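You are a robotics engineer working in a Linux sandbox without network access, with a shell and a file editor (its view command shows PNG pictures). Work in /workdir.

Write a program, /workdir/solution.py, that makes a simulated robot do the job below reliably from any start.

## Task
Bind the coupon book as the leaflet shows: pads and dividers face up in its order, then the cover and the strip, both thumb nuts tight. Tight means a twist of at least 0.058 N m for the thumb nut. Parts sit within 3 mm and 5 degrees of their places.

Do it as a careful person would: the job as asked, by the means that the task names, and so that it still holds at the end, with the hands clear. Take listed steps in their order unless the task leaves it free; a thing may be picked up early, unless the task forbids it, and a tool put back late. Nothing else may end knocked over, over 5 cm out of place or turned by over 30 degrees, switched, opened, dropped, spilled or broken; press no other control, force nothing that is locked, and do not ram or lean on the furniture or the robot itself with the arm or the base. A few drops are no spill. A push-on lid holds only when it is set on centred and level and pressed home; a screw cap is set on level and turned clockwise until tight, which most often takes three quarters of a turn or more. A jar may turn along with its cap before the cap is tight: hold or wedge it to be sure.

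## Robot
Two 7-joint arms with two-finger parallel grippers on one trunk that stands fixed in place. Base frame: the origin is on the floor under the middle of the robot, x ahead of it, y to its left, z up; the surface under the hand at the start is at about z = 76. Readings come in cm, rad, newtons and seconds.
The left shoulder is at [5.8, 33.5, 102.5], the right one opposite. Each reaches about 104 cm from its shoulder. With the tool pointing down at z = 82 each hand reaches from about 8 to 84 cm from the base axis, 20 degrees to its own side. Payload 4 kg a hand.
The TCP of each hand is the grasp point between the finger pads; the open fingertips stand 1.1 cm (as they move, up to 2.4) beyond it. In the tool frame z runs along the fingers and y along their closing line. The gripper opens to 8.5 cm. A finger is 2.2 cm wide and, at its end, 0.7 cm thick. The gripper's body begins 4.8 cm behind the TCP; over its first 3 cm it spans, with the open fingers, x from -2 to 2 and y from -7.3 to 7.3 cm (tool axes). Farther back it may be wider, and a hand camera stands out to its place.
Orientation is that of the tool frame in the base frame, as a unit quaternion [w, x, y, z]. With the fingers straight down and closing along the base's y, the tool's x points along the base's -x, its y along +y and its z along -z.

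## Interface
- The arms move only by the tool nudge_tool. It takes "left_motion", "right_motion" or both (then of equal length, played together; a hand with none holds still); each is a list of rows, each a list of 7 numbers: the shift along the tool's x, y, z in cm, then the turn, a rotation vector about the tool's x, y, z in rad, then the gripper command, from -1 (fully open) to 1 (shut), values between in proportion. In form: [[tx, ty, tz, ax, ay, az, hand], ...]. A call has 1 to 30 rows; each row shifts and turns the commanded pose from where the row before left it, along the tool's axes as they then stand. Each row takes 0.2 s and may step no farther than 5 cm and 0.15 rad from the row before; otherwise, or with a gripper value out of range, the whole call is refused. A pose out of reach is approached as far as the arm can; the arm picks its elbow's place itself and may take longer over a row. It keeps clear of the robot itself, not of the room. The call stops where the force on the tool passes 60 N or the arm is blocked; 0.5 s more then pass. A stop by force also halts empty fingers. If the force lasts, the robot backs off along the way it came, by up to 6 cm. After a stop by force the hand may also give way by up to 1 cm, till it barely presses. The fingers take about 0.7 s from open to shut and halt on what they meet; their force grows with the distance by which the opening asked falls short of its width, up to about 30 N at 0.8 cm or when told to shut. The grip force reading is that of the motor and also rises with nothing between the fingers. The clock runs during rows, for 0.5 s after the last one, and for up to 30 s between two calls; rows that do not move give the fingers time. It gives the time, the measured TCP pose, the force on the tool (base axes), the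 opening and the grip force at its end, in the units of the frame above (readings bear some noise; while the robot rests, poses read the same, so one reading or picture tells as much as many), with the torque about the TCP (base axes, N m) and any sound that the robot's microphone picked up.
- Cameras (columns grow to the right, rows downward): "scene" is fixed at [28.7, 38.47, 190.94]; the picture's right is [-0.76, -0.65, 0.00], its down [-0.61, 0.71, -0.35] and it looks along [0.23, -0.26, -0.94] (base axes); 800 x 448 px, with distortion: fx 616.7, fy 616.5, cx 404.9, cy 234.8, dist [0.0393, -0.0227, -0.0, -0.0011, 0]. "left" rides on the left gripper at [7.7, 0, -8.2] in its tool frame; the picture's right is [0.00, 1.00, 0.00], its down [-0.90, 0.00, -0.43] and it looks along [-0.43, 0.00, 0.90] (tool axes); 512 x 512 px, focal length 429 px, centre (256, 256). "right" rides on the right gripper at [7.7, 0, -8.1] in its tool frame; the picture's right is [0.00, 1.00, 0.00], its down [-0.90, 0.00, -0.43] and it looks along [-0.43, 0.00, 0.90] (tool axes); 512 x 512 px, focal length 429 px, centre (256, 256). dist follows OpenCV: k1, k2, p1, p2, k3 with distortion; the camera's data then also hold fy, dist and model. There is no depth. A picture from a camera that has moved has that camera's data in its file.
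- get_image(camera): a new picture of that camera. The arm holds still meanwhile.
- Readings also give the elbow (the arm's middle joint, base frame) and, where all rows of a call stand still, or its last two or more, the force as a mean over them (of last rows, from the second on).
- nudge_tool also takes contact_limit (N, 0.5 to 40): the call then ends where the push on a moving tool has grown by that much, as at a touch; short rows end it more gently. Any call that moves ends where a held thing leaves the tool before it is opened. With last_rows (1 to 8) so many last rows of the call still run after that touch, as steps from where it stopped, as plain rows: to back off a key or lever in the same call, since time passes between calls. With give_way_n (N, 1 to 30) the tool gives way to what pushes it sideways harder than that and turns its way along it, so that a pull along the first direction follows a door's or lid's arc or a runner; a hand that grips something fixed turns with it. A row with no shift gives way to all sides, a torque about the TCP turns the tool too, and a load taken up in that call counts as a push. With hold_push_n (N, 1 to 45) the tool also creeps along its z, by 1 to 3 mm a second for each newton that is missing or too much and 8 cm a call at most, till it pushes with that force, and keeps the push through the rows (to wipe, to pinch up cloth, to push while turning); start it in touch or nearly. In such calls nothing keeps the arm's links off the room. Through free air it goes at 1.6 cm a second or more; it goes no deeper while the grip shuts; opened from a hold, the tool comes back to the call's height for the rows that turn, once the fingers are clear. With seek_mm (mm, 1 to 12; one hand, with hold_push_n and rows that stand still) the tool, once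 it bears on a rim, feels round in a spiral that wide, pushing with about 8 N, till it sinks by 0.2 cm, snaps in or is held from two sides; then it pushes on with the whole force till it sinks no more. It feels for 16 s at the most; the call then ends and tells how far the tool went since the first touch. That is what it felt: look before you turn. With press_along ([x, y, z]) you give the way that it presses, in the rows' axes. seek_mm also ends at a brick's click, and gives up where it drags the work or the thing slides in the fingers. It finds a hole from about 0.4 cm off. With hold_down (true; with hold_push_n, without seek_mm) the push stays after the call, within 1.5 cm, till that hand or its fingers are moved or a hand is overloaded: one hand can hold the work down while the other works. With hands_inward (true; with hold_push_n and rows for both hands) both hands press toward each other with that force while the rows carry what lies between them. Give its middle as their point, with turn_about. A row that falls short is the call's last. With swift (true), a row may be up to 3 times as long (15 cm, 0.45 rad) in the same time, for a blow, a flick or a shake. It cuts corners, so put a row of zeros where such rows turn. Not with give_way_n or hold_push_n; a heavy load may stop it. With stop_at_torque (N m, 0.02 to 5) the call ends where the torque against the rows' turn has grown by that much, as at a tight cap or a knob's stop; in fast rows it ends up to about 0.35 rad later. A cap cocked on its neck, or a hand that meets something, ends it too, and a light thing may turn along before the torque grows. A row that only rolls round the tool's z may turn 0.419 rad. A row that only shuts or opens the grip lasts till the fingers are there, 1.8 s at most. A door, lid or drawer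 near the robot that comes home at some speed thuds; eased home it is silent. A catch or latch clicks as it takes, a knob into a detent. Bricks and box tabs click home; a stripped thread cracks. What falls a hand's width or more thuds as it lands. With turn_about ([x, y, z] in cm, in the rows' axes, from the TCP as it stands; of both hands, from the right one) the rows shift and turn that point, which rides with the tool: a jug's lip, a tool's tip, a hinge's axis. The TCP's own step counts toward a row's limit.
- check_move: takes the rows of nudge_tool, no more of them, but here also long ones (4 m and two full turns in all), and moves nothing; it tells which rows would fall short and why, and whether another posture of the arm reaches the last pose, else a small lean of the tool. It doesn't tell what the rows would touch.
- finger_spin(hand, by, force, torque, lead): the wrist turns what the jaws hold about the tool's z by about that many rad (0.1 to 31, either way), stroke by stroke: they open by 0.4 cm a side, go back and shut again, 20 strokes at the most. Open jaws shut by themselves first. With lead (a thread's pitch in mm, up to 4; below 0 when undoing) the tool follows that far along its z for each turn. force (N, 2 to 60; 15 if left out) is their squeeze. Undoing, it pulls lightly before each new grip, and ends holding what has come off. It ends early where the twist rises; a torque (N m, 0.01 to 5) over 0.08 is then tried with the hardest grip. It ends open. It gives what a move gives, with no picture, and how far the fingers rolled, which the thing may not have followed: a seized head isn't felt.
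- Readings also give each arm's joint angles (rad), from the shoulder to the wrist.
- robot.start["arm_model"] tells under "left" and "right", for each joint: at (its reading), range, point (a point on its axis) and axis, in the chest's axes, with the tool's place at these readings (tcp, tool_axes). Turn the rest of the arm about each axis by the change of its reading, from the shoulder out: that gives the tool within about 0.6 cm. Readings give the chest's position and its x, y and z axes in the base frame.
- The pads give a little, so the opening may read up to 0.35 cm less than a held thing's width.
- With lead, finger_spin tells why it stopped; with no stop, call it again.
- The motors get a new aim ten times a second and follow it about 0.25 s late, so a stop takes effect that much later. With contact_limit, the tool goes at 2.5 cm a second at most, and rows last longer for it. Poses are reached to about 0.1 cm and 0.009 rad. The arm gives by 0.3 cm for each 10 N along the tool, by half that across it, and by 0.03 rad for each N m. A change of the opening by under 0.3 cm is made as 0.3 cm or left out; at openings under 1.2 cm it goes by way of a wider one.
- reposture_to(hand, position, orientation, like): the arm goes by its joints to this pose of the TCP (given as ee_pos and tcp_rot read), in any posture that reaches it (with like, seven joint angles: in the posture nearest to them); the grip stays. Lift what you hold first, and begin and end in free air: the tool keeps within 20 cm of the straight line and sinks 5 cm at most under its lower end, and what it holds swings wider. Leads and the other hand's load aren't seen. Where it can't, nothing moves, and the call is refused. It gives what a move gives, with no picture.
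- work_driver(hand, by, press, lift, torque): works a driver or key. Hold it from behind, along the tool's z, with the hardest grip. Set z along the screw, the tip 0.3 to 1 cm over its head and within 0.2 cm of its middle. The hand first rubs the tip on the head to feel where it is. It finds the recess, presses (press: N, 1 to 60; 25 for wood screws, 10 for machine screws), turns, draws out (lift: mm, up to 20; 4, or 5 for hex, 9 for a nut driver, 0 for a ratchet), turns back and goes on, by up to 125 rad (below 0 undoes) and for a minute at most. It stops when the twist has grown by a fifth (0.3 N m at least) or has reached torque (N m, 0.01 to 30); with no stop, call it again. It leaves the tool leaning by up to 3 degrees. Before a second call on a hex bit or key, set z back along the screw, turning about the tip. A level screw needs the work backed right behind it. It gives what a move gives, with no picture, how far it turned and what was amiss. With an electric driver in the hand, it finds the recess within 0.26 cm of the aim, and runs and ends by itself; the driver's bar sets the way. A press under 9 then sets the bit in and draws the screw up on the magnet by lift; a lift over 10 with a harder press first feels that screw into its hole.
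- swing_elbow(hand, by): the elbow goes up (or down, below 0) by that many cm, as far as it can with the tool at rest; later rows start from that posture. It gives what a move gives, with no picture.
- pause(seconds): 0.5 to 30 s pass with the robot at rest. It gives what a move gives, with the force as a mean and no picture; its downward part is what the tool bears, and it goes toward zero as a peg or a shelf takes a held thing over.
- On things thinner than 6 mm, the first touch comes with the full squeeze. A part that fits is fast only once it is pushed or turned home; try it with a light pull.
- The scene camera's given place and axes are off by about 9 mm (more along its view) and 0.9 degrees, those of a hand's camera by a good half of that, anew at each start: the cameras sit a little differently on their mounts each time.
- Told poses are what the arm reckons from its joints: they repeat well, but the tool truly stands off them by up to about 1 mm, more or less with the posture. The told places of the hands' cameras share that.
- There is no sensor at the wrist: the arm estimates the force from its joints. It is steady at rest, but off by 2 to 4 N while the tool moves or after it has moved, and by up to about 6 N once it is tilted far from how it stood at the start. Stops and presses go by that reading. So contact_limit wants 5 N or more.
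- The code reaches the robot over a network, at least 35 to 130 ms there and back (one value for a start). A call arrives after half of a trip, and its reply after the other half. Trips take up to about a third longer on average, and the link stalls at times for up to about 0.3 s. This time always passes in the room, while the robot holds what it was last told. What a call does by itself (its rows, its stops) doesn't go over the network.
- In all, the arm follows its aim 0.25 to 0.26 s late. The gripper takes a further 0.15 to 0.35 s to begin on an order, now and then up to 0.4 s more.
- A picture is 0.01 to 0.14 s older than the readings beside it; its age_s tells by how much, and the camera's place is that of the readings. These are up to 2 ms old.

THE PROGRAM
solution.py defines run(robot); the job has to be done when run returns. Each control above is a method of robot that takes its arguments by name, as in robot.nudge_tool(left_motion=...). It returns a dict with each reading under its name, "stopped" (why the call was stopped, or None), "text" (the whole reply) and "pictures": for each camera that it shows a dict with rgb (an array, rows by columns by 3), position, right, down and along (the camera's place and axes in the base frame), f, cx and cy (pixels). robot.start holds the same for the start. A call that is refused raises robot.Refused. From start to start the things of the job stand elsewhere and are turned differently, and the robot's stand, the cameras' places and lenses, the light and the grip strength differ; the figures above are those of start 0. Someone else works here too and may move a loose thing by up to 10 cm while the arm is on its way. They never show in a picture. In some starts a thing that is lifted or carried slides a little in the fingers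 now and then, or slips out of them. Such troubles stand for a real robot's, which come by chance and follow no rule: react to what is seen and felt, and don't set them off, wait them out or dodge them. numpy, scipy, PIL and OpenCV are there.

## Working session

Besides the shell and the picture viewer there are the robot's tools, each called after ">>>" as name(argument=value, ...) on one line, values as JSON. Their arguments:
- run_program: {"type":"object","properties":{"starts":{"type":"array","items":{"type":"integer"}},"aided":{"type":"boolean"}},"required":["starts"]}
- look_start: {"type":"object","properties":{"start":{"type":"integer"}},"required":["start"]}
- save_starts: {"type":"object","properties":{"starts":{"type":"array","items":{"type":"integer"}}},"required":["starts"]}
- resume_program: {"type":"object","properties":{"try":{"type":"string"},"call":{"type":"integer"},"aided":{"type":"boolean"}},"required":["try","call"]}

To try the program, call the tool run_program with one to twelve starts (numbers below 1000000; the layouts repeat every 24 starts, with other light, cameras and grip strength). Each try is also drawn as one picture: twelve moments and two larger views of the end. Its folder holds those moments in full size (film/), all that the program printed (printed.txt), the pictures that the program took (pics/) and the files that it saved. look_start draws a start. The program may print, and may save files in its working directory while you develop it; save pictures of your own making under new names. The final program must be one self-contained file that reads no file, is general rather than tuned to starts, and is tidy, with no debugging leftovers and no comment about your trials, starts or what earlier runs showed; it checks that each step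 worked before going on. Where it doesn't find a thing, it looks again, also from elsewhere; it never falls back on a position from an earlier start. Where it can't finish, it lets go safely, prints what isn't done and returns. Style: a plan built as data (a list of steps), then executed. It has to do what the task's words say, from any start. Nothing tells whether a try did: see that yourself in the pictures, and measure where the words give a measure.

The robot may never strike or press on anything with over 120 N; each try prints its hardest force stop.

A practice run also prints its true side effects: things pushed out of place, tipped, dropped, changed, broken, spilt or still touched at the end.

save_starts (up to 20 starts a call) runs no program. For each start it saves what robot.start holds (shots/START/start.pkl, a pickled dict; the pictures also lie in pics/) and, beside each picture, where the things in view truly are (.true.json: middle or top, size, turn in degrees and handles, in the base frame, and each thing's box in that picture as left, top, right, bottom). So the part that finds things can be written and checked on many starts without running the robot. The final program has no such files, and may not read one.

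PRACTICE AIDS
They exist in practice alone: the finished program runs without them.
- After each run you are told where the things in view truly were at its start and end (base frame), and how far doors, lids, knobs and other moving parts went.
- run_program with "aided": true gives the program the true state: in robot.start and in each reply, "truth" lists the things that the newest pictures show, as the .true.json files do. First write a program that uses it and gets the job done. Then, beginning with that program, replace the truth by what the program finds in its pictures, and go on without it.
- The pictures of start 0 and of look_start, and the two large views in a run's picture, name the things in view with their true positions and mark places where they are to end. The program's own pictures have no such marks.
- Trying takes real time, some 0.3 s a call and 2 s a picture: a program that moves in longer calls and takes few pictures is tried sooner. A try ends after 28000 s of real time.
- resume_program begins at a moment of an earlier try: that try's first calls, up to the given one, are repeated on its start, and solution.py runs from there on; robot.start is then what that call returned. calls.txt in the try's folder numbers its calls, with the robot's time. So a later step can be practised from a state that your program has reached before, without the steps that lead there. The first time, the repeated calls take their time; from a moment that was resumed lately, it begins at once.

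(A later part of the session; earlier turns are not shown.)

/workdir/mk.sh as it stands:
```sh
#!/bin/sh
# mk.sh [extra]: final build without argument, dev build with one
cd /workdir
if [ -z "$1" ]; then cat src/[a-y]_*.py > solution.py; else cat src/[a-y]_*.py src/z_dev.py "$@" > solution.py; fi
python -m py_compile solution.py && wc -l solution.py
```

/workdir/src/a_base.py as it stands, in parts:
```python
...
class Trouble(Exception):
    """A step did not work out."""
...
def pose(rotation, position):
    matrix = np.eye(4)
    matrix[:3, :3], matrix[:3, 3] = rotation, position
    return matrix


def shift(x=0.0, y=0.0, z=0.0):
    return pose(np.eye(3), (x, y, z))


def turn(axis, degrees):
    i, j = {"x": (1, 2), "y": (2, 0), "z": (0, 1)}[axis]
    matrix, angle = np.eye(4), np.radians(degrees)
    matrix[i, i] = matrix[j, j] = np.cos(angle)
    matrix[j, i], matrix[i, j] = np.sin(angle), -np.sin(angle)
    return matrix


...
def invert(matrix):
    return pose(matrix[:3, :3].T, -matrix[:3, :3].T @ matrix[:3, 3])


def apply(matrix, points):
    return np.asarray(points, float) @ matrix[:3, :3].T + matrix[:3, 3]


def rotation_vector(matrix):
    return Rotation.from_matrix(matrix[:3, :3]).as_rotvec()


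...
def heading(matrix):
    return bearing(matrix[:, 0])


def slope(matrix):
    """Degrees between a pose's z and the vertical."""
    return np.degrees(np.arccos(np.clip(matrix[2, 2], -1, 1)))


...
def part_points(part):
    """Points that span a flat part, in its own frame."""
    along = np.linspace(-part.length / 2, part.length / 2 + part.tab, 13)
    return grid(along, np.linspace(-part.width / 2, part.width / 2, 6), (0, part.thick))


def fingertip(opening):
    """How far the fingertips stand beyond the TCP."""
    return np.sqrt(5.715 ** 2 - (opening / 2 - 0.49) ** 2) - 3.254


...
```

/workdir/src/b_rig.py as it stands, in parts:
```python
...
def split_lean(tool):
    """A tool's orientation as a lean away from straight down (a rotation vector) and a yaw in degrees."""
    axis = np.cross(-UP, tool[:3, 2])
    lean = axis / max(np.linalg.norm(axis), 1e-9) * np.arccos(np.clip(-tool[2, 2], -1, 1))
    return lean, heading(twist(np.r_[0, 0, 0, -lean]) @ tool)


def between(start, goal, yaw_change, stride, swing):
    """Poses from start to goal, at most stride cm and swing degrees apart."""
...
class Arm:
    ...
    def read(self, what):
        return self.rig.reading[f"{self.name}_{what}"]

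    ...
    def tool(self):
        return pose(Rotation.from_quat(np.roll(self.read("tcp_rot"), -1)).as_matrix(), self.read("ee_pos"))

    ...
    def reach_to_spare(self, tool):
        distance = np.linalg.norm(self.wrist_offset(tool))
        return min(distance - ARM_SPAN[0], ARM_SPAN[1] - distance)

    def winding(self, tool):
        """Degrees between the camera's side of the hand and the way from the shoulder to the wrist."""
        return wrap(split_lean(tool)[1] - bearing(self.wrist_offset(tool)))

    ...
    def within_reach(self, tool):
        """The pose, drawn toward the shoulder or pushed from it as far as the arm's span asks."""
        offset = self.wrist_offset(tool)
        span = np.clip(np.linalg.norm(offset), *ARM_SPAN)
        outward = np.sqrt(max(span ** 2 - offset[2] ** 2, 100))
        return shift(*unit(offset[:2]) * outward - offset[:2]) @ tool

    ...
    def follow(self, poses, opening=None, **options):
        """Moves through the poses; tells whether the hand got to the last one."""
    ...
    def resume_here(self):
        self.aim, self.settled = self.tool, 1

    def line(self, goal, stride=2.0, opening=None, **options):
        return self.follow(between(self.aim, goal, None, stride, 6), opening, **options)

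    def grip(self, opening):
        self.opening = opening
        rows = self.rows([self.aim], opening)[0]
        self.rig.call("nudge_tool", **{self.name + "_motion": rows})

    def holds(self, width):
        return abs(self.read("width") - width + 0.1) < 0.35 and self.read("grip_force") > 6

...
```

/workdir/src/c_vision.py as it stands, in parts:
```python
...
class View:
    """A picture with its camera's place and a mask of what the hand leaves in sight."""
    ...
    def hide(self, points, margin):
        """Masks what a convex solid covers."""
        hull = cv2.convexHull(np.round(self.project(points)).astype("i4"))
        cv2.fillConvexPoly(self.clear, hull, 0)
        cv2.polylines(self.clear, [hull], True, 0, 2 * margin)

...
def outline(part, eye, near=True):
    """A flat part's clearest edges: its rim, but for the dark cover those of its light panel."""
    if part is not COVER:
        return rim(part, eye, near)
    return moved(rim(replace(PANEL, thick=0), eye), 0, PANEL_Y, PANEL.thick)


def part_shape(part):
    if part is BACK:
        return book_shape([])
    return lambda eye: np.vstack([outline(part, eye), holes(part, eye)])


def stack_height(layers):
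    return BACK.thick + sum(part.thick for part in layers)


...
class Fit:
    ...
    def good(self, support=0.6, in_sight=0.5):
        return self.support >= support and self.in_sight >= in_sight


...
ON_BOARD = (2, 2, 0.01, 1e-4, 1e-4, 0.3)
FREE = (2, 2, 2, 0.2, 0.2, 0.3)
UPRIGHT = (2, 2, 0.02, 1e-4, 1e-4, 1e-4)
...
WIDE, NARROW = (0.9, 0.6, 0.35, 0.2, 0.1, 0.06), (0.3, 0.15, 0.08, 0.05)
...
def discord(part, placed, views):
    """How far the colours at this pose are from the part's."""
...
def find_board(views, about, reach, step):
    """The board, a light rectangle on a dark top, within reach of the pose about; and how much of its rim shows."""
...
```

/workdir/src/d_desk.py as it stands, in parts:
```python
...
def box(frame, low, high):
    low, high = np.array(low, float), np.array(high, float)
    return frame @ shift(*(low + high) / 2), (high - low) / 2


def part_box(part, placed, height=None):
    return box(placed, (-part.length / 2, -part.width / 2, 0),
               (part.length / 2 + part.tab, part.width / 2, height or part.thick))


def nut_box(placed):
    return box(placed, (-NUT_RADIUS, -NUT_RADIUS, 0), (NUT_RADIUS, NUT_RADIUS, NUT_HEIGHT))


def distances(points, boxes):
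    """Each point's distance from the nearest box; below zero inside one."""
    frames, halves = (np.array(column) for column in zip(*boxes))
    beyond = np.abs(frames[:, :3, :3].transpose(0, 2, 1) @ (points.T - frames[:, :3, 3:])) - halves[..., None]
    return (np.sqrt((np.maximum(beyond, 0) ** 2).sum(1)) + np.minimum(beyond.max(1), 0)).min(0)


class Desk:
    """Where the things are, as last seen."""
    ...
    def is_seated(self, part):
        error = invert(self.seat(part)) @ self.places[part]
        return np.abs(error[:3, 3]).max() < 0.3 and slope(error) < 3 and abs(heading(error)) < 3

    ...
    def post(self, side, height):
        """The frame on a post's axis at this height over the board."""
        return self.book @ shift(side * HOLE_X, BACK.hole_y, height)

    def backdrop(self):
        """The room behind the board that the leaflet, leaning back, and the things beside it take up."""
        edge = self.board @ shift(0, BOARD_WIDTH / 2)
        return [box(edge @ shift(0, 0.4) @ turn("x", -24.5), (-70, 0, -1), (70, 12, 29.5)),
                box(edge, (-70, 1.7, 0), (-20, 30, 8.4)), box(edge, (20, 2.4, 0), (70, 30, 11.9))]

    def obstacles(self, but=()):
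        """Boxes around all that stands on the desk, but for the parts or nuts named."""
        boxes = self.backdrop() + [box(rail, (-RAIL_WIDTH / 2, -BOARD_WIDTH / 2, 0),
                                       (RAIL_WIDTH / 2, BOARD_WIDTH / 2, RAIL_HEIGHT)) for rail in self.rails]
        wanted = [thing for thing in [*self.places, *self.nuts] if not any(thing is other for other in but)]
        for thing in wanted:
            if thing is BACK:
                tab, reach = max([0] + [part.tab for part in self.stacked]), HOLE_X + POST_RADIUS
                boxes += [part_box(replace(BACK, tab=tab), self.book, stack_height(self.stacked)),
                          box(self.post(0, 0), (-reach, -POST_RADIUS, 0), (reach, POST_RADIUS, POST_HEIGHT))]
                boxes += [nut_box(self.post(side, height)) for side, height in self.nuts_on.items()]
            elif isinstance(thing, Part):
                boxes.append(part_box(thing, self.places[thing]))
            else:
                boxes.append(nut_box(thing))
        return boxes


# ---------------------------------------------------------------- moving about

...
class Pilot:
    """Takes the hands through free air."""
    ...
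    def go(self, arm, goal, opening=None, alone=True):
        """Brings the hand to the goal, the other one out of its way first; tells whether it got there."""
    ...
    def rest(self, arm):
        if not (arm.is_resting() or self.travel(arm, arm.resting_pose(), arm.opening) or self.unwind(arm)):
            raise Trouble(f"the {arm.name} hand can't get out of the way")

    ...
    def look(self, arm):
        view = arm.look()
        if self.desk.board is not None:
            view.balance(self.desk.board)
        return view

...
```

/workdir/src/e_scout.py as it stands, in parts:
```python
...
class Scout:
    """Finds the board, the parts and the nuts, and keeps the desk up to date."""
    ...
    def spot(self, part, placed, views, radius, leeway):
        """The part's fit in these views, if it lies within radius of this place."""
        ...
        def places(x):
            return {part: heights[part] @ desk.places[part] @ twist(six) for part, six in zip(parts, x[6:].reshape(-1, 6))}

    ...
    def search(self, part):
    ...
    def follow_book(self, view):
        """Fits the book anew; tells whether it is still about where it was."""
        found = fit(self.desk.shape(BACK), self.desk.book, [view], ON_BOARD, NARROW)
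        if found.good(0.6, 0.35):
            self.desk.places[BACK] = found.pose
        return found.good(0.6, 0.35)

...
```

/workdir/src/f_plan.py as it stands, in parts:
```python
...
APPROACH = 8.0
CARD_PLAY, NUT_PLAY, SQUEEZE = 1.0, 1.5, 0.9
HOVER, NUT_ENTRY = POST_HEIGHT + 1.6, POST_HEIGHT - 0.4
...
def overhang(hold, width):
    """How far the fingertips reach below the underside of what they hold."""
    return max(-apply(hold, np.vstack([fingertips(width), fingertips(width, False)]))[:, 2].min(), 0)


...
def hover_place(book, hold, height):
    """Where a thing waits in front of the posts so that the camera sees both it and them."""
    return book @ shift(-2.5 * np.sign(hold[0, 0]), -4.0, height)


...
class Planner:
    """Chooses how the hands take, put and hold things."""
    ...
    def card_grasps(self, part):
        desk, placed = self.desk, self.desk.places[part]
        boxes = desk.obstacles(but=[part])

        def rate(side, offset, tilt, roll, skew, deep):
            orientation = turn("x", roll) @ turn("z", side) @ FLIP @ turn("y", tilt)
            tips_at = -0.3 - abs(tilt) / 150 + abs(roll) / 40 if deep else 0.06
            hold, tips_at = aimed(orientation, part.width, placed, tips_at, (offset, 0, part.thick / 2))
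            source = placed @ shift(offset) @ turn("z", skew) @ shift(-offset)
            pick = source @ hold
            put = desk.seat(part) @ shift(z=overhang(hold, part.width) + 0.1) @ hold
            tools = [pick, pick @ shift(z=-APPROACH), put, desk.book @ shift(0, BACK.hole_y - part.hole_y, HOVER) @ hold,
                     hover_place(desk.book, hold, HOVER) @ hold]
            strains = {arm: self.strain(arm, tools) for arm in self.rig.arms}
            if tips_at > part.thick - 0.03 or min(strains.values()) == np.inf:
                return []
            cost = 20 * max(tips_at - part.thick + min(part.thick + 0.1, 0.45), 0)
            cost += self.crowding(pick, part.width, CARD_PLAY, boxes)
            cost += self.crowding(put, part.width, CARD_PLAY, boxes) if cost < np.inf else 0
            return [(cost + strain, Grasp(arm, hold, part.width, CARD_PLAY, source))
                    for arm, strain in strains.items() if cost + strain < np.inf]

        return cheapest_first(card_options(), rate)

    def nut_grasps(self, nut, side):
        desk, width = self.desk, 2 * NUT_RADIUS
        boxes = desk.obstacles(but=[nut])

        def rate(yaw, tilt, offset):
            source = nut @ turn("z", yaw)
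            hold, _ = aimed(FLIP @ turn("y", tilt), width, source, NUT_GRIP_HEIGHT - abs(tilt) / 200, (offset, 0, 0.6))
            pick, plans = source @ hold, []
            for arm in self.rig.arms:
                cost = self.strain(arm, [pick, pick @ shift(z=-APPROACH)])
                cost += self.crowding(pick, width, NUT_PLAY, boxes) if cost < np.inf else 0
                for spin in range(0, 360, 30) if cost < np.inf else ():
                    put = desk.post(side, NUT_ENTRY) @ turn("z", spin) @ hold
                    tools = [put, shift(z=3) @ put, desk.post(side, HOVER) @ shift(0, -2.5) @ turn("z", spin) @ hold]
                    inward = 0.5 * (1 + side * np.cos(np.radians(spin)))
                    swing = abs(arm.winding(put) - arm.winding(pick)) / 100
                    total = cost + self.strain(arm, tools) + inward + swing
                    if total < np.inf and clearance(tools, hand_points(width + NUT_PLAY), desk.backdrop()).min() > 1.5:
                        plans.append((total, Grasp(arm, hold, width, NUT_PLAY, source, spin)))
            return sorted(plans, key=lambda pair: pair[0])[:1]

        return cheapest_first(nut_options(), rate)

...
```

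View /workdir/tmp/a.png

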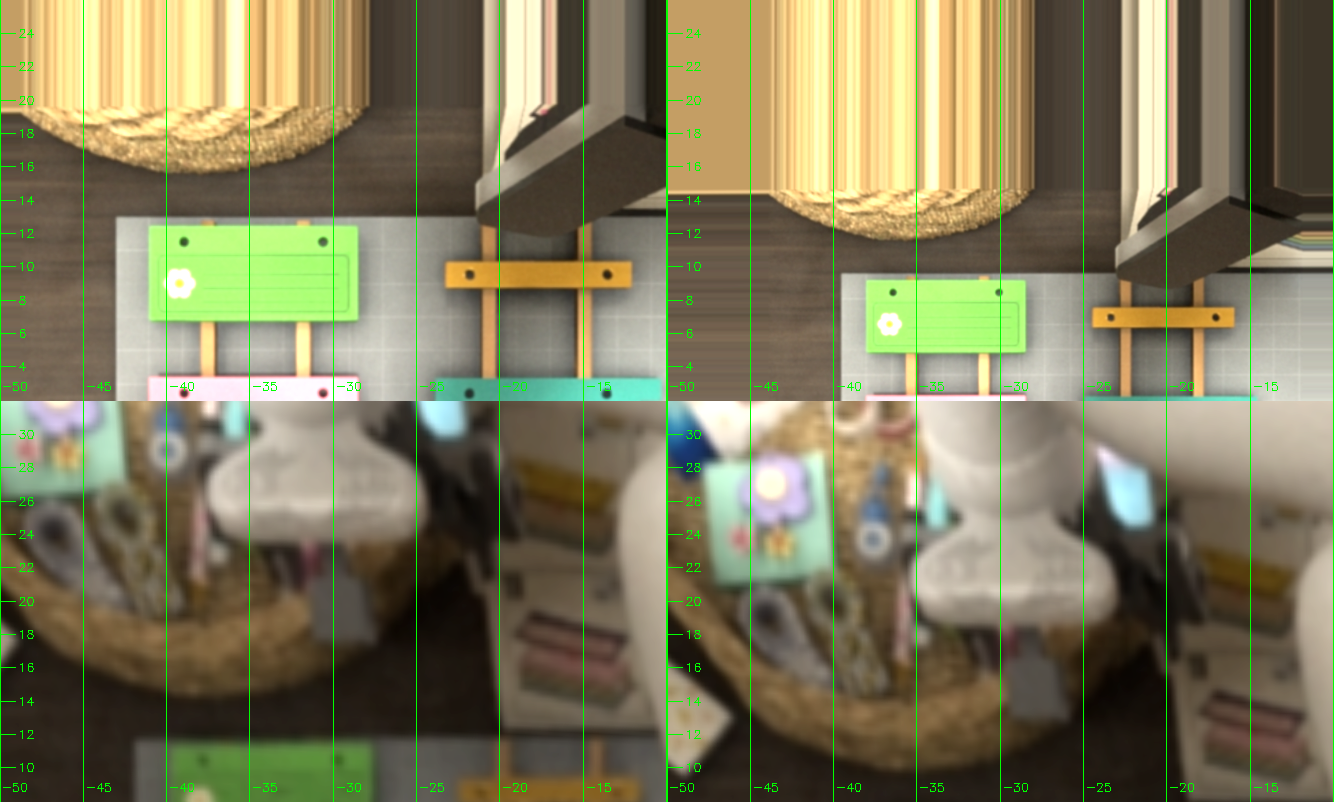

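```bash
cd /workdir; python - <<'E'
def sub(f,a,b):
    s=open(f).read(); assert s.count(a)==1,(f,a); open(f,'w').write(s.replace(a,b))
D='src/d_desk.py'
sub(D,'''        """The room behind the board that the leaflet, leaning back, and the things beside it take up."""''','''        """The room behind the board that the leaflet, leaning back, the round basket and the gift box take up."""''')
sub(D,'''                box(edge, (-70, 1.7, 0), (-20, 30, 8.4)), box(edge, (20, 2.4, 0), (70, 30, 11.9))]''','''                box(edge, (-70, 1.7, 0), (-32, 30, 8.4)), box(edge, (-32, 2.7, 0), (-27, 30, 8.4)),
                box(edge, (28, 2.3, 0), (70, 30, 11.9))]''')
E
cat > src/g_bind.py <<'E'


# ---------------------------------------------------------------- binding

class Lost(Trouble):
    """The thing has left the fingers."""


class Binder:
    """The steps of the job."""

    TRIAL_OFFSETS = ((0, 0), (0, 0), (0, 0.1), (0, -0.1), (0.1, 0), (-0.1, 0), (0, 0))
    IN_HAND = (1.5, 0.1, 0.5, 0.06, 0.2, 0.02)

    def __init__(self, robot):
        self.rig, self.desk = Rig(robot), Desk()
        self.pilot = Pilot(self.rig, self.desk)
        self.scout = Scout(self.rig, self.desk, self.pilot)
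        self.planner = Planner(self.rig, self.desk)
        self.held = None

    def survey(self):
        if self.desk.board is None:
            self.scout.find_board()
        self.scout.survey()

    def calibrate(self):
        for arm in self.rig.arms:
            if not arm.calibrated:
                self.scout.calibrate(arm)

    # Taking and carrying

    def approach(self, grasps, what):
        """Brings the open hand before the first of the grasps that it can get to."""
        for grasp in islice(grasps, 4):
            if self.pilot.go(grasp.arm, grasp.source @ grasp.hold @ shift(z=-APPROACH), grasp.opening):
                return grasp
        raise Trouble(f"neither hand can get at the {what}")

    def seize(self, grasp, points, what):
        """Goes in, shuts the fingers and makes sure that they hold the thing."""
        arm, goal = grasp.arm, grasp.source @ grasp.hold
        arm.resume_here()
        if not (arm.line(goal @ shift(z=-2.5)) and arm.line(goal, 0.4, contact_limit=8)):
            if gap(arm.tool, goal)[0] > 0.25:
                raise Trouble(f"the fingers met something over the {what}")
        arm.grip(grasp.width - SQUEEZE)
        if not arm.holds(grasp.width):
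            arm.grip(grasp.opening)
            raise Trouble(f"the fingers missed the {what}")
        hold = invert(grasp.source) @ arm.tool
        grasp.hold = shift(0, grasp.hold[1, 3] - hold[1, 3]) @ hold
        arm.load, self.held = apply(invert(grasp.hold), points), grasp

    def confirm(self, grasp, what):
        if not grasp.arm.holds(grasp.width) or "held thing left" in str(self.rig.reading["stopped"]):
            raise Lost(f"the {what} has left the fingers")

    def lift(self, grasp, height, what):
        arm = grasp.arm
        arm.resume_here()
        arm.follow([arm.within_reach(tool) for tool in between(arm.aim, shift(z=height) @ arm.aim, None, 1.0, 6)])
        self.confirm(grasp, what)

    def carry(self, grasp, place, what):
        try:
            arrived = self.pilot.go(grasp.arm, place @ grasp.hold)
        finally:
            self.confirm(grasp, what)
        if not arrived:
            raise Trouble(f"the {what} can't be brought to the book")

    def slide(self, grasp, place, what, stride=1.0, **options):
        """Takes the held thing straight to a place; tells whether nothing stopped it."""
        arrived = grasp.arm.line(place @ grasp.hold, stride, **options)
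        self.confirm(grasp, what)
        return arrived

    def let_go(self, grasp):
        grasp.arm.grip(grasp.opening)
        grasp.arm.load, self.held = np.zeros((0, 3)), None

    def back_off(self, arm, distance=APPROACH):
        arm.resume_here()
        arm.follow([arm.within_reach(tool) for tool in between(arm.aim, arm.aim @ shift(z=-distance), None, 2.0, 6)])

    def find_in_hand(self, grasp, shape, view, what):
        """Finds how the thing sits in the fingers now; returns its pose."""
        expected, best = view.tool @ invert(grasp.hold), None
        for slip, pitch in sorted(product((0, 0.5, -0.5, 1.1, -1.1), (0, 8, -8, 18, -18)), key=lambda pair: np.abs(pair) @ (10, 1)):
            pivot = grasp.hold[0, 3] + fingertip(grasp.width) * grasp.hold[0, 2]
            start = expected @ shift(pivot) @ turn("y", pitch) @ shift(slip - pivot)
            found = fit(shape, start, [view], self.IN_HAND, NARROW)
            best = max(filter(None, (best, found)), key=lambda each: each.support)
            if best.good(0.8, 0.3):
                break
        if not best.good(0.55, 0.3):
            raise Trouble(f"the {what} can't be made out in the fingers")
        grasp.hold = invert(best.pose) @ view.tool
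        grasp.arm.load = apply(invert(view.tool) @ best.pose @ invert(expected) @ view.tool, grasp.arm.load)
        return best.pose

    def put_back(self):
        """Sets down what a hand holds where it was taken from."""
        grasp = self.held
        try:
            if grasp.arm.holds(grasp.width):
                self.lift(grasp, max(BOARD_TOP + HOVER - (grasp.arm.tool @ invert(grasp.hold))[2, 3], 0), "load")
                self.carry(grasp, shift(z=3) @ grasp.source, "load")
                self.slide(grasp, shift(z=0.05) @ grasp.source, "load", 0.4, contact_limit=8)
        finally:
            self.let_go(grasp)

    def clear_hands(self):
        """Lets go safely and lifts both hands off the work."""
        try:
            if self.held:
                self.put_back()
        except Trouble as trouble:
            print(trouble)
        for arm in sorted(self.rig.arms, key=lambda arm: arm.tool[2, 2]):
            if arm.tool[2, 3] < BOARD_TOP + 11:
                if 0.5 < arm.read("width") and arm.read("grip_force") > 6:
                    arm.grip(arm.read("width") + CARD_PLAY)
                arm.resume_here()
                arm.line(arm.within_reach(shift(z=1.5) @ arm.aim), 1.0)
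                self.back_off(arm, 6)

    # Pads, dividers, cover and strip

    def lay(self, part):
        desk = self.desk
        for thing in (BACK, part):
            if thing in desk.astray or thing not in desk.places:
                self.scout.search(thing)
        if not desk.is_seated(part):
            grasp = self.pick(part)
            try:
                self.thread(part, grasp)
            except Lost:
                desk.places[part] = grasp.arm.tool @ invert(grasp.hold)
                raise
            finally:
                desk.places.setdefault(part, grasp.source)
            self.inspect(part, grasp.arm)
        desk.stacked.append(part)
        del desk.places[part]

    def pick(self, part):
        desk = self.desk
        desk.astray.add(part)
        for _ in range(3):
            grasp, last = self.approach(self.planner.card_grasps(part), part.name), desk.places[part]
            found = self.scout.spot(part, last, [self.pilot.look(grasp.arm)], 2.5, SETTLED)
            if found is None or discord(part, found.pose, [self.pilot.last_view]) > 0.35:
                raise Trouble(f"the {part.name} is not where it was")
            desk.places[part] = found.pose
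            if gap(found.pose, last)[0] < 0.4 and gap(found.pose, last)[1] < 3:
                grasp.source = found.pose @ invert(last) @ grasp.source
                self.seize(grasp, part_points(part), part.name)
                del desk.places[part]
                return grasp
        raise Trouble(f"the {part.name} won't stay put")

    def sight(self, part, grasp):
        """A view past the held part, which is masked in it; also returns where the part is."""
        view = self.pilot.look(grasp.arm)
        placed = self.find_in_hand(grasp, part_shape(part), view, part.name)
        view.hide(apply(placed, part_points(part)), 4)
        return view, placed

    def thread(self, part, grasp):
        """Brings the held part's holes over the posts, lowers it along them and lets go."""
        desk, arm, what = self.desk, grasp.arm, part.name
        on_posts = distances(apply(grasp.source, part_points(part)), desk.obstacles(only=[BACK])).min() < 0.5
        self.lift(grasp, BOARD_TOP + HOVER - grasp.source[2, 3] if on_posts else 2.0, what)
        for aside in self.TRIAL_OFFSETS:
            self.carry(grasp, hover_place(desk.book, grasp.hold, HOVER), what)
            if not self.scout.follow_book(self.sight(part, grasp)[0]):
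                desk.astray.add(BACK)
                raise Trouble("the book is not where it was")
            above = desk.book @ shift(*aside, POST_HEIGHT) @ shift(0, BACK.hole_y - part.hole_y)
            release = desk.seat(part) @ shift(*aside, overhang(grasp.hold, part.width) + 0.1)
            entered = shift(z=max(-0.8, release[2, 3] - above[2, 3])) @ above
            arm.resume_here()
            self.slide(grasp, shift(z=1.4) @ above, what, 1.5)
            self.slide(grasp, shift(z=0.3) @ above, what, 0.4)
            if self.slide(grasp, entered, what, 0.1, contact_limit=6):
                error = invert(entered) @ self.sight(part, grasp)[1]
                if slope(error) < 2.5 and abs(error[2, 3]) < 0.25:
                    self.slide(grasp, release, what, 0.4, contact_limit=8)
                    self.let_go(grasp)
                    desk.places[part] = desk.seat(part)
                    return
            self.lift(grasp, HOVER - POST_HEIGHT + 0.8, what)
        raise Trouble(f"the {what} won't go on the posts")

    def inspect(self, part, arm):
        """Makes sure that the part lies flat on top of the stack."""
        desk = self.desk
        self.back_off(arm)
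        view, seat = self.pilot.look(arm), desk.seat(part)
        found = fit(lambda eye: outline(part, eye), seat, [view], (0.3, 0.3, 0.3, 0.03, 0.03, 0.03), NARROW)
        below = ([BACK] + desk.stacked)[-1]
        desk.places[part] = found.pose
        if not (found.good(0.6) and desk.is_seated(part) and (part is STRIP or discord(part, seat, [view]) < discord(below, seat, [view]))):
            raise Trouble(f"the {part.name} doesn't show on top of the stack")
        desk.astray.discard(part)
        desk.stacked.append(part)
        self.scout.follow_book(view)
        desk.stacked.pop()
E
cat > src/y_run.py <<'E'


# ---------------------------------------------------------------- the plan

@dataclass(frozen=True)
class Step:
    what: str
    action: str
    arguments: tuple = ()
    attempts: int = 7


PLAN = [
    Step("finding the parts", "survey", attempts=3),
    Step("calibrating the other camera", "calibrate", attempts=3),
    *[Step(f"laying the {part.name} on the posts", "lay", (part,)) for part in LAYERS],
    *[Step(f"{doing} the {name} thumb nut", action, (side,))
      for side, name in SIDES.items() for doing, action in (("setting on", "set_nut"), ("tightening", "tighten"))],
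]


def perform(binder, step):
    """Does a step, anew after each trouble; tells whether it was done."""
    for _ in range(step.attempts):
        try:
            getattr(binder, step.action)(*step.arguments)
            return True
        except Trouble as trouble:
            print(f"While {step.what}: {trouble}.")
            binder.clear_hands()
    return False


def run(robot):
    binder, left = Binder(robot), list(PLAN)
    try:
        while left and perform(binder, left[0]):
            left.pop(0)
    finally:
        binder.withdraw()
        print("Not done: " + "; ".join(step.what for step in left) + "." if left else "The coupon book is bound.")
E
python - <<'E'
def sub(f,a,b):
    s=open(f).read(); assert s.count(a)==1,(f,a); open(f,'w').write(s.replace(a,b))
D,G,C='/workdir/src/d_desk.py','/workdir/src/g_bind.py','/workdir/src/c_vision.py'
s=open(D).read(); i=s.index('    def obstacles('); j=s.index('# ---------------------------------------------------------------- moving about')
s=s[:i]+'''    def book_boxes(self):
        """Boxes around the stack, the posts with the gap between them, and the nuts on them."""
        tab, reach = max([0] + [part.tab for part in self.stacked]), HOLE_X + POST_RADIUS
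        return [part_box(replace(BACK, tab=tab), self.book, stack_height(self.stacked)),
                box(self.post(0, 0), (-reach, -POST_RADIUS, 0), (reach, POST_RADIUS, POST_HEIGHT)),
                *[nut_box(self.post(side, height)) for side, height in self.nuts_on.items()]]

    def obstacles(self, but=None):
        """Boxes around all that stands on the desk, but for one part or nut."""
        rail = np.array([RAIL_WIDTH, BOARD_WIDTH, 0]) / 2
        return (self.backdrop() + (self.book_boxes() if BACK in self.places else [])
                + [box(frame, -rail, rail + RAIL_HEIGHT * UP) for frame in self.rails]
                + [part_box(part, placed) for part, placed in self.places.items() if part not in (BACK,) and part is not but]
                + [nut_box(nut) for nut in self.nuts if nut is not but])


'''.replace('part not in (BACK,) and','part is not BACK and')+s[j:]
open(D,'w').write(s)
sub('/workdir/src/f_plan.py','but=[part]','but=part'); sub('/workdir/src/f_plan.py','but=[nut]','but=nut')
sub(G,'desk.obstacles(only=[BACK])','desk.book_boxes()')
sub(G,'''            found = self.scout.spot(part, last, [self.pilot.look(grasp.arm)], 2.5, SETTLED)
            if found is None or discord(part, found.pose, [self.pilot.last_view]) > 0.35:''','''            views = [self.pilot.look(grasp.arm)]
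            found = self.scout.spot(part, last, views, 2.5, SETTLED)
            if found is None or discord(part, found.pose, views) > 0.35:''')
sub(C,'''FREE = (''','''SETTLED = (2, 2, 0.03, 0.003, 0.003, 0.3)
FREE = (''')
sub(G,'''    # Pads, dividers''','''    def withdraw(self):
        self.clear_hands()
        for arm in self.rig.arms:
            try:
                self.pilot.rest(arm)
            except Trouble as trouble:
                print(trouble)

    # Pads, dividers''')
E
cat > src/z_dev.py <<'E'

# ================================================================ DEV
import pickle, time, traceback
np.set_printoptions(precision=2, suppress=True, linewidth=220)
_out = open("dev.txt", "w")
import builtins
say = builtins.print
def print(*a, **k):
    k.pop("file", None); builtins.print(*a, file=_out, flush=True, **k)
    if str(a[0]).startswith(("While", "Not done", "The coupon")): say(*a)
DEV = dict(log=[], tag="", truth=[], calls=0)
def dev_look(self):
    reply = self.rig.robot.get_image(camera=self.name)
    DEV["calls"] += 1
    picture = reply["pictures"][self.name]
    DEV["truth"] = reply.get("truth", [])
    who = [f.name for f in traceback.extract_stack()[:-1] if f.name not in ("look", "look_at", "<listcomp>", "<genexpr>", "dev", "<lambda>", "wrapped")][-1]
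    reading = {k: v for k, v in self.rig.reading.items() if k not in ("pictures", "text", "arm_model")}
    light = {k: (cv2.imencode(".png", v)[1] if k == "rgb" else v) for k, v in picture.items()}
    B = DEV.get("binder")
    state = B and pickle.dumps(dict(board=B.desk.board, places={p.name: v for p, v in B.desk.places.items()}, rails=B.desk.rails, nuts=B.desk.nuts, stacked=len(B.desk.stacked), nuts_on=B.desk.nuts_on, astray=[p.name for p in B.desk.astray], hold=B.held and B.held.hold, errors=[a.mount_error for a in B.rig.arms], call=DEV["calls"]))
    DEV["log"].append(dict(tag=DEV["tag"] + ":" + who, hand=self.name, picture=light, reading=reading, truth=DEV["truth"], error=self.mount_error.copy(), state=state))
    print(f"   [pic {len(DEV['log']) - 1} {who} t{self.rig.reading['time_s']}]")
    return View(picture, self)
def dev_call(self, control, **arguments):
    DEV["calls"] += 1
    try:
        self.reading = getattr(self.robot, control)(**arguments); ok = True
    except self.robot.Refused as e:
        print("   REFUSED", control, str(e)[:200]); self.reading = self.robot.pause(seconds=0.5); ok = False
    r = self.reading
    hand = "left" if "left_motion" in arguments or arguments.get("hand") == "left" else "right"
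    sound = [l for l in r["text"].split("\n") if "sound" in l.lower()]
    if r["stopped"] or sound or control != "nudge_tool" or DEV.get("verbose"):
        print("   call", control, hand, len(arguments.get(hand + "_motion", [])), np.array(r[hand + "_ee_pos"]), "F", r[hand + "_wrist_force"], "w", r[hand + "_width"], r[hand + "_grip_force"], "q", np.round(r[hand + "_joint angles"], 1), "t", r["time_s"], str(r["stopped"])[:90], sound)
    return ok
Arm.look, Rig.call = dev_look, dev_call
def spy(owner, name, after):
    inner = getattr(owner, name)
    def wrapped(*a, **k):
        result = inner(*a, **k); after(result, *a, **k); return result
    setattr(owner, name, wrapped)
def _can(ok, self, poses):
    if not ok: print("   cannot follow", self.name, self.aim[:3, 3], "->", poses[-1][:3, 3], "wind %.0f %.0f" % (self.winding(self.aim), self.winding(poses[-1])), "spare %.1f" % self.reach_to_spare(poses[-1]), np.round(self.read("joint angles"), 1))
spy(Arm, "can_follow", _can)
def _follow(ok, self, poses, *a, **k):
    if not ok and not self.rig.reading["stopped"]: print("   fell short", self.name, gap(self.tool, poses[-1]), np.round(self.read("joint angles"), 1))
spy(Arm, "follow", _follow)
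def tdiff(name, P):
    for t in DEV["truth"]:
        if all(w in t["name"] for w in name.split()) and np.linalg.norm(P[:2, 3] - t["centre"][:2]) < 9:
            tab = 1.2 * ("divider" in name); T = shift(*t["centre"][:2], t["foot_top_z"][0]) @ turn("z", t["yaw"]) @ shift(-tab / 2); L = invert(T) @ P
            return f" vs truth {L[:3, 3]} yaw {heading(L):.1f} tilt {slope(P):.1f}/{t['tilt']}"
    return ""
_fit = fit
def fit(*a, **k):
    DEV["fit"] = f = _fit(*a, **k); return f
def sup(): return "support %.2f sight %.2f" % (DEV["fit"].support, DEV["fit"].in_sight)
def _book(ok, self, view, *a):
    d = invert(DEV.get("book", self.desk.book)) @ DEV["fit"].pose; DEV["book"] = self.desk.book
    print("   book", ok, sup(), "moved", d[:2, 3], "%.2f" % heading(d), tdiff("back cover", DEV["fit"].pose))
spy(Scout, "follow_book", _book)
_fih = Binder.find_in_hand
def fih(self, grasp, shape, view, what, *a):
    before = grasp.hold
    try: P = _fih(self, grasp, shape, view, what, *a)
    finally: print("   in hand", sup())
    d = before @ invert(grasp.hold); print("      change", d[:3, 3], np.degrees(rotation_vector(d)), tdiff(what, P)); return P
Binder.find_in_hand = fih
def _appr(g, self, *a): 
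    ax = g.hold[:3, 2]; print(f"   grasp {g.arm.name} x{g.hold[0,3]+ax[0]*2:.1f} s{split_lean(g.hold)[1]:.0f} t{np.degrees(np.arcsin(ax[0])):.0f} r{np.degrees(np.arcsin(ax[1])):.0f} o{overhang(g.hold, g.width):.2f}")
spy(Binder, "approach", _appr)
def _spot(f, self, part, placed, views, radius, leeway):
    if leeway is SETTLED: print("   spot", f and ("%.2f sight %.2f" % (f.support, f.in_sight), (invert(placed) @ f.pose)[:3, 3], "discord %.2f" % discord(part, f.pose, views), tdiff(part.name, f.pose)))
spy(Scout, "spot", _spot)
def _seat(ok, self, part):
    e = invert(self.seat(part)) @ self.places[part]
    if abs(e[:2, 3]).max() < 4: print("   seated", ok, e[:3, 3], np.degrees(rotation_vector(e)), sup(), tdiff(part.name, self.places[part]))
spy(Desk, "is_seated", _seat)
def _rec(ok, self, part, *a): print("   recognise", part.name, ok, ok and (self.desk.places[part][:3, 3], tdiff(part.name, self.desk.places[part])))
spy(Scout, "recognise", _rec)
_perform = perform
def perform(binder, step):
    DEV["binder"], DEV["tag"] = binder, step.what; t0 = time.time()
    print("==", step.what, "t", binder.rig.reading["time_s"])
    ok = _perform(binder, step); print("   real %.0f s" % (time.time() - t0)); return ok
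def dev_save(robot, **more):
    pickle.dump(dict(start=dict(robot.start), log=DEV["log"], **more), open("log.pkl", "wb"))
_run = run
def run(robot):
    try: _run(robot)
    except Exception: print(traceback.format_exc()); say("CRASH", traceback.format_exc()[-300:])
    dev_save(robot)
E
echo 'PLAN[:] = PLAN[:13]' > tmp/x_stack.py; ./mk.sh tmp/x_stack.py; python tmp/t_plan.py 1 4 6 13 | grep -o 'gre[^|]*| bro[^|]*'
```

```text
1724 solution.py
gre l x4.5 s-178 t-35 r6 o0.70 | bro r x-0.0 s180 t-0 r7 o0.70 
gre r x4.7 s-177 t-45 r5 o0.70 | bro r x-0.0 s180 t-0 r7 o0.70 
gre l x4.4 s-180 t-12 r4 o0.70 | bro l x0.0 s0 t0 r7 o0.70 
gre l x4.4 s-180 t-12 r4 o0.70 | bro l x0.0 s0 t0 r7 o0.70 
```

>>> run_program(starts=[0,4,9], aided=true)

```text
start 0: the program ran to its end; ended at 393 s after 198 calls; force stops 0; side effects: none; picture: runs/021_start0/film.png
truly, at the start (base frame, cm): blue coupon pad middle [48.1, -8.5, 77.7], turned -135.0 degrees; teal tab divider middle [73.1, 16.5, 77.5], turned -135.0 degrees; green coupon pad middle [91.4, 22.5, 77.7], turned -135.0 degrees; brown tab divider middle [42.1, -26.7, 77.5], turned -135.0 degrees; yellow coupon pad middle [36.4, -20.2, 77.7], turned -135.0 degrees; red tab divider middle [78.6, 34.4, 77.5], turned -135.0 degrees; orange coupon pad middle [67.4, 23.1, 77.7], turned -135.0 degrees; white tab divider middle [53.8, -15.1, 77.5], turned -135.0 degrees; pink coupon pad middle [85.2, 28.6, 77.7], turned -135.0 degrees; floral front cover middle [41.9, -2.3, 77.5], turned -135.0 degrees; binding strip middle [79.7, 10.8, 77.5], turned -135.0 degrees; thumb nut middle [54.2, 0.6, 77.2], turned -37.0 degrees; thumb nut middle [61.2, 6.7, 77.2], turned 180.0 degrees; box lid middle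 [50.2, -37.5, 85.7], turned -135.0 degrees; gift box middle [50.2, -37.5, 80.8], turned -135.0 degrees; blue card offcut middle [62.9, -30.4, 76.0], turned -73.0 degrees
truly, at the end (base frame, cm): blue coupon pad middle [64.0, 1.1, 77.2], turned -135.0 degrees; teal tab divider middle [63.5, 0.7, 77.6], turned -135.0 degrees; green coupon pad middle [64.0, 1.1, 78.0], turned -135.0 degrees; brown tab divider middle [44.0, -28.0, 77.5], turned -133.0 degrees; yellow coupon pad middle [36.4, -20.2, 77.7], turned -135.0 degrees; red tab divider middle [78.6, 34.4, 77.5], turned -135.0 degrees; orange coupon pad middle [67.4, 23.1, 77.7], turned -135.0 degrees; white tab divider middle [53.8, -15.1, 77.5], turned -135.0 degrees; pink coupon pad middle [85.2, 28.6, 77.7], turned -135.0 degrees; floral front cover middle [41.9, -2.3, 77.5], turned -135.0 degrees; binding strip middle [79.7, 10.8, 77.5], turned -135.0 degrees; thumb nut middle [54.2, 0.6, 77.2], turned -37.0 degrees; thumb nut middle [61.2, 6.7, 77.2], turned -180.0 degrees; box lid middle [50.2, -37.5, 85.7], turned -135.0 degrees; gift box middle [50.2, -37.5, 80.8], turned -135.0 degrees
truly, parts that move: top right drawer cabinet drawer slides from 0 (shut) to 315 (open) mm: 0 at the start, 0 to 0 on the way, 0 at the end; lemon print bag clip lever turns from 0 (shut) to 20 (open) degrees: -0 at the start, -0 to -0 on the way, -0 at the end
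While laying the green pad on the posts: the green pad has left the fingers.
While laying the brown divider on the posts: the fingers missed the brown divider.
While laying the brown divider on the posts: the fingers missed the brown divider.
While laying the brown divider on the posts: the fingers missed the brown divider.
While laying the brown divider on the posts: neither hand can get at the brown divider.
While laying the brown divider on the posts: neither hand can get at the brown divider.
While laying the brown divider on the posts: neither hand can get at the brown divider.
While laying the brown divider on the posts: neither hand can get at the brown divider.
Not done: laying the brown divider on the posts; laying the yellow pad on the posts; laying the red divider on the posts; laying the orange pad on the posts; laying the white divider on the posts; laying the pink pad on the posts; laying the front cover on the posts; laying the binding strip on the posts.

start 4: the program ran to its end; ended at 341 s after 170 calls; force stops 0; side effects: none; picture: runs/021_start4/film.png
truly, at the start (base frame, cm): blue coupon pad middle [48.1, -15.6, 77.7], turned -135.0 degrees; teal tab divider middle [73.1, 9.5, 77.5], turned -135.0 degrees; green coupon pad middle [91.4, 15.4, 77.7], turned -135.0 degrees; brown tab divider middle [42.1, -33.8, 77.5], turned -135.0 degrees; yellow coupon pad middle [36.4, -27.2, 77.7], turned -135.0 degrees; red tab divider middle [78.6, 27.3, 77.5], turned -135.0 degrees; orange coupon pad middle [67.4, 16.1, 77.7], turned -135.0 degrees; white tab divider middle [53.8, -22.1, 77.5], turned -135.0 degrees; pink coupon pad middle [85.2, 21.6, 77.7], turned -135.0 degrees; floral front cover middle [41.9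, -9.4, 77.5], turned -135.0 degrees; binding strip middle [79.7, 3.7, 77.5], turned -135.0 degrees; thumb nut middle [57.1, 8.2, 77.2], turned -101.0 degrees; thumb nut middle [68.9, -8.1, 77.2], turned 53.0 degrees; box lid middle [50.2, -44.5, 85.7], turned -135.0 degrees; gift box middle [50.2, -44.5, 80.8], turned -135.0 degrees; grey work board middle [60.5, -2.5, 76.7], turned -135.0 degrees
truly, at the end (base frame, cm): blue coupon pad middle [64.0, -6.0, 77.2], turned -135.0 degrees; teal tab divider middle [63.5, -6.4, 77.6], turned -135.0 degrees; green coupon pad middle [64.0, -6.0, 78.0], turned -135.0 degrees; brown tab divider middle [43.3, -34.6, 77.5], turned -130.0 degrees; yellow coupon pad middle [36.4, -27.2, 77.7], turned -135.0 degrees; red tab divider middle [78.6, 27.3, 77.5], turned -135.0 degrees; orange coupon pad middle [67.4, 16.1, 77.7], turned -135.0 degrees; white tab divider middle [53.8, -22.1, 77.5], turned -135.0 degrees; pink coupon pad middle [85.2, 21.6, 77.7], turned -135.0 degrees; floral front cover middle [41.9, -9.4, 77.5], turned -135.0 degrees; binding strip middle [79.7, 3.7, 77.5], turned -135.0 degrees; thumb nut middle [57.1, 8.2, 77.2], turned -101.0 degrees; thumb nut middle [68.9, -8.1, 77.2], turned 54.0 degrees; box lid middle [50.2, -44.5, 85.7], turned -135.0 degrees; gift box middle [50.2, -44.5, 80.8], turned -135.0 degrees
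truly, parts that move: embosser lever turns from -22 (shut) to 2 (open) degrees: -22 at the start, -22 to -22 on the way, -22 at the end
While laying the teal divider on the posts: the teal divider has left the fingers.
While laying the brown divider on the posts: the fingers missed the brown divider.
While laying the brown divider on the posts: the fingers missed the brown divider.
While laying the brown divider on the posts: neither hand can get at the brown divider.
While laying the brown divider on the posts: neither hand can get at the brown divider.
While laying the brown divider on the posts: neither hand can get at the brown divider.
While laying the brown divider on the posts: neither hand can get at the brown divider.
While laying the brown divider on the posts: neither hand can get at the brown divider.
Not done: laying the brown divider on the posts; laying the yellow pad on the posts; laying the red divider on the posts; laying the orange pad on the posts; laying the white divider on the posts; laying the pink pad on the posts; laying the front cover on the posts; laying the binding strip on the posts.

start 9: the program ran to its end; ended at 267 s after 119 calls; force stops 0; side effects: none; picture: runs/021_start9/film.png
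truly, at the start (base frame, cm): blue coupon pad middle [40.0, 18.0, 77.7], turned -90.0 degrees; teal tab divider middle [40.0, 53.4, 77.5], turned -90.0 degrees; green coupon pad middle [48.7, 70.5, 77.7], turned -90.0 degrees; brown tab divider middle [48.7, 0.9, 77.5], turned -90.0 degrees; yellow coupon pad middle [40.0, 1.5, 77.7], turned -90.0 degrees; red tab divider middle [31.3, 69.9, 77.5], turned -90.0 degrees; orange coupon pad middle [31.3, 54.0, 77.7], turned -90.0 degrees; white tab divider middle [48.7, 17.4, 77.5], turned -90.0 degrees; pink coupon pad middle [40.0, 70.5, 77.7], turned -90.0 degrees; floral front cover middle [31.3, 18.0, 77.5], turned -90.0 degrees; binding strip middle [48.7, 54.0, 77.5], turned -90.0 degrees; thumb nut middle [36.3, 36.4, 77.2], turned 120.0 degrees; thumb nut middle [36.3, 29.2, 77.2], turned 47.0 degrees; box lid middle [62.0, -1.0, 85.7], turned -90.0 degrees; gift box middle [62.0, -1.0, 80.8], turned -90.0 degrees; blue card offcut middle [66.0, 13.0, 76.0], turned -28.0 degrees
truly, at the end (base frame, cm): blue coupon pad middle [44.5, 36.0, 77.2], turned -90.0 degrees; teal tab divider middle [39.8, 40.4, 77.2], turned -88.0 degrees; green coupon pad middle [48.7, 70.5, 77.7], turned -90.0 degrees; brown tab divider middle [48.7, 0.9, 77.5], turned -90.0 degrees; yellow coupon pad middle [40.0, 1.5, 77.7], turned -90.0 degrees; red tab divider middle [31.3, 69.9, 77.5], turned -90.0 degrees; orange coupon pad middle [31.3, 54.0, 77.7], turned -90.0 degrees; white tab divider middle [48.7, 17.4, 77.5], turned -90.0 degrees; pink coupon pad middle [40.0, 70.5, 77.7], turned -90.0 degrees; floral front cover middle [31.3, 18.0, 77.5], turned -90.0 degrees; binding strip middle [48.7, 54.0, 77.5], turned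 -90.0 degrees; thumb nut middle [36.3, 36.4, 77.2], turned 120.0 degrees; thumb nut middle [36.3, 29.2, 77.2], turned 47.0 degrees; grey work board middle [39.5, 36.0, 76.7], turned -90.0 degrees; back cover middle [44.5, 36.0, 79.3], turned -90.0 degrees
truly, parts that move: top right drawer cabinet drawer slides from 0 (shut) to 315 (open) mm: 0 at the start, 0 to 0 on the way, 0 at the end
While laying the teal divider on the posts: the teal divider has left the fingers.
While laying the teal divider on the posts: neither hand can get at the teal divider.
While laying the teal divider on the posts: neither hand can get at the teal divider.
While laying the teal divider on the posts: neither hand can get at the teal divider.
While laying the teal divider on the posts: neither hand can get at the teal divider.
While laying the teal divider on the posts: neither hand can get at the teal divider.
While laying the teal divider on the posts: neither hand can get at the teal divider.
Not done: laying the teal divider on the posts; laying the green pad on the posts; laying the brown divider on the posts; laying the yellow pad on the posts; laying the red divider on the posts; laying the orange pad on the posts; laying the white divider on the posts; laying the pink pad on the posts; laying the front cover on the posts; laying the binding strip on the posts.
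```

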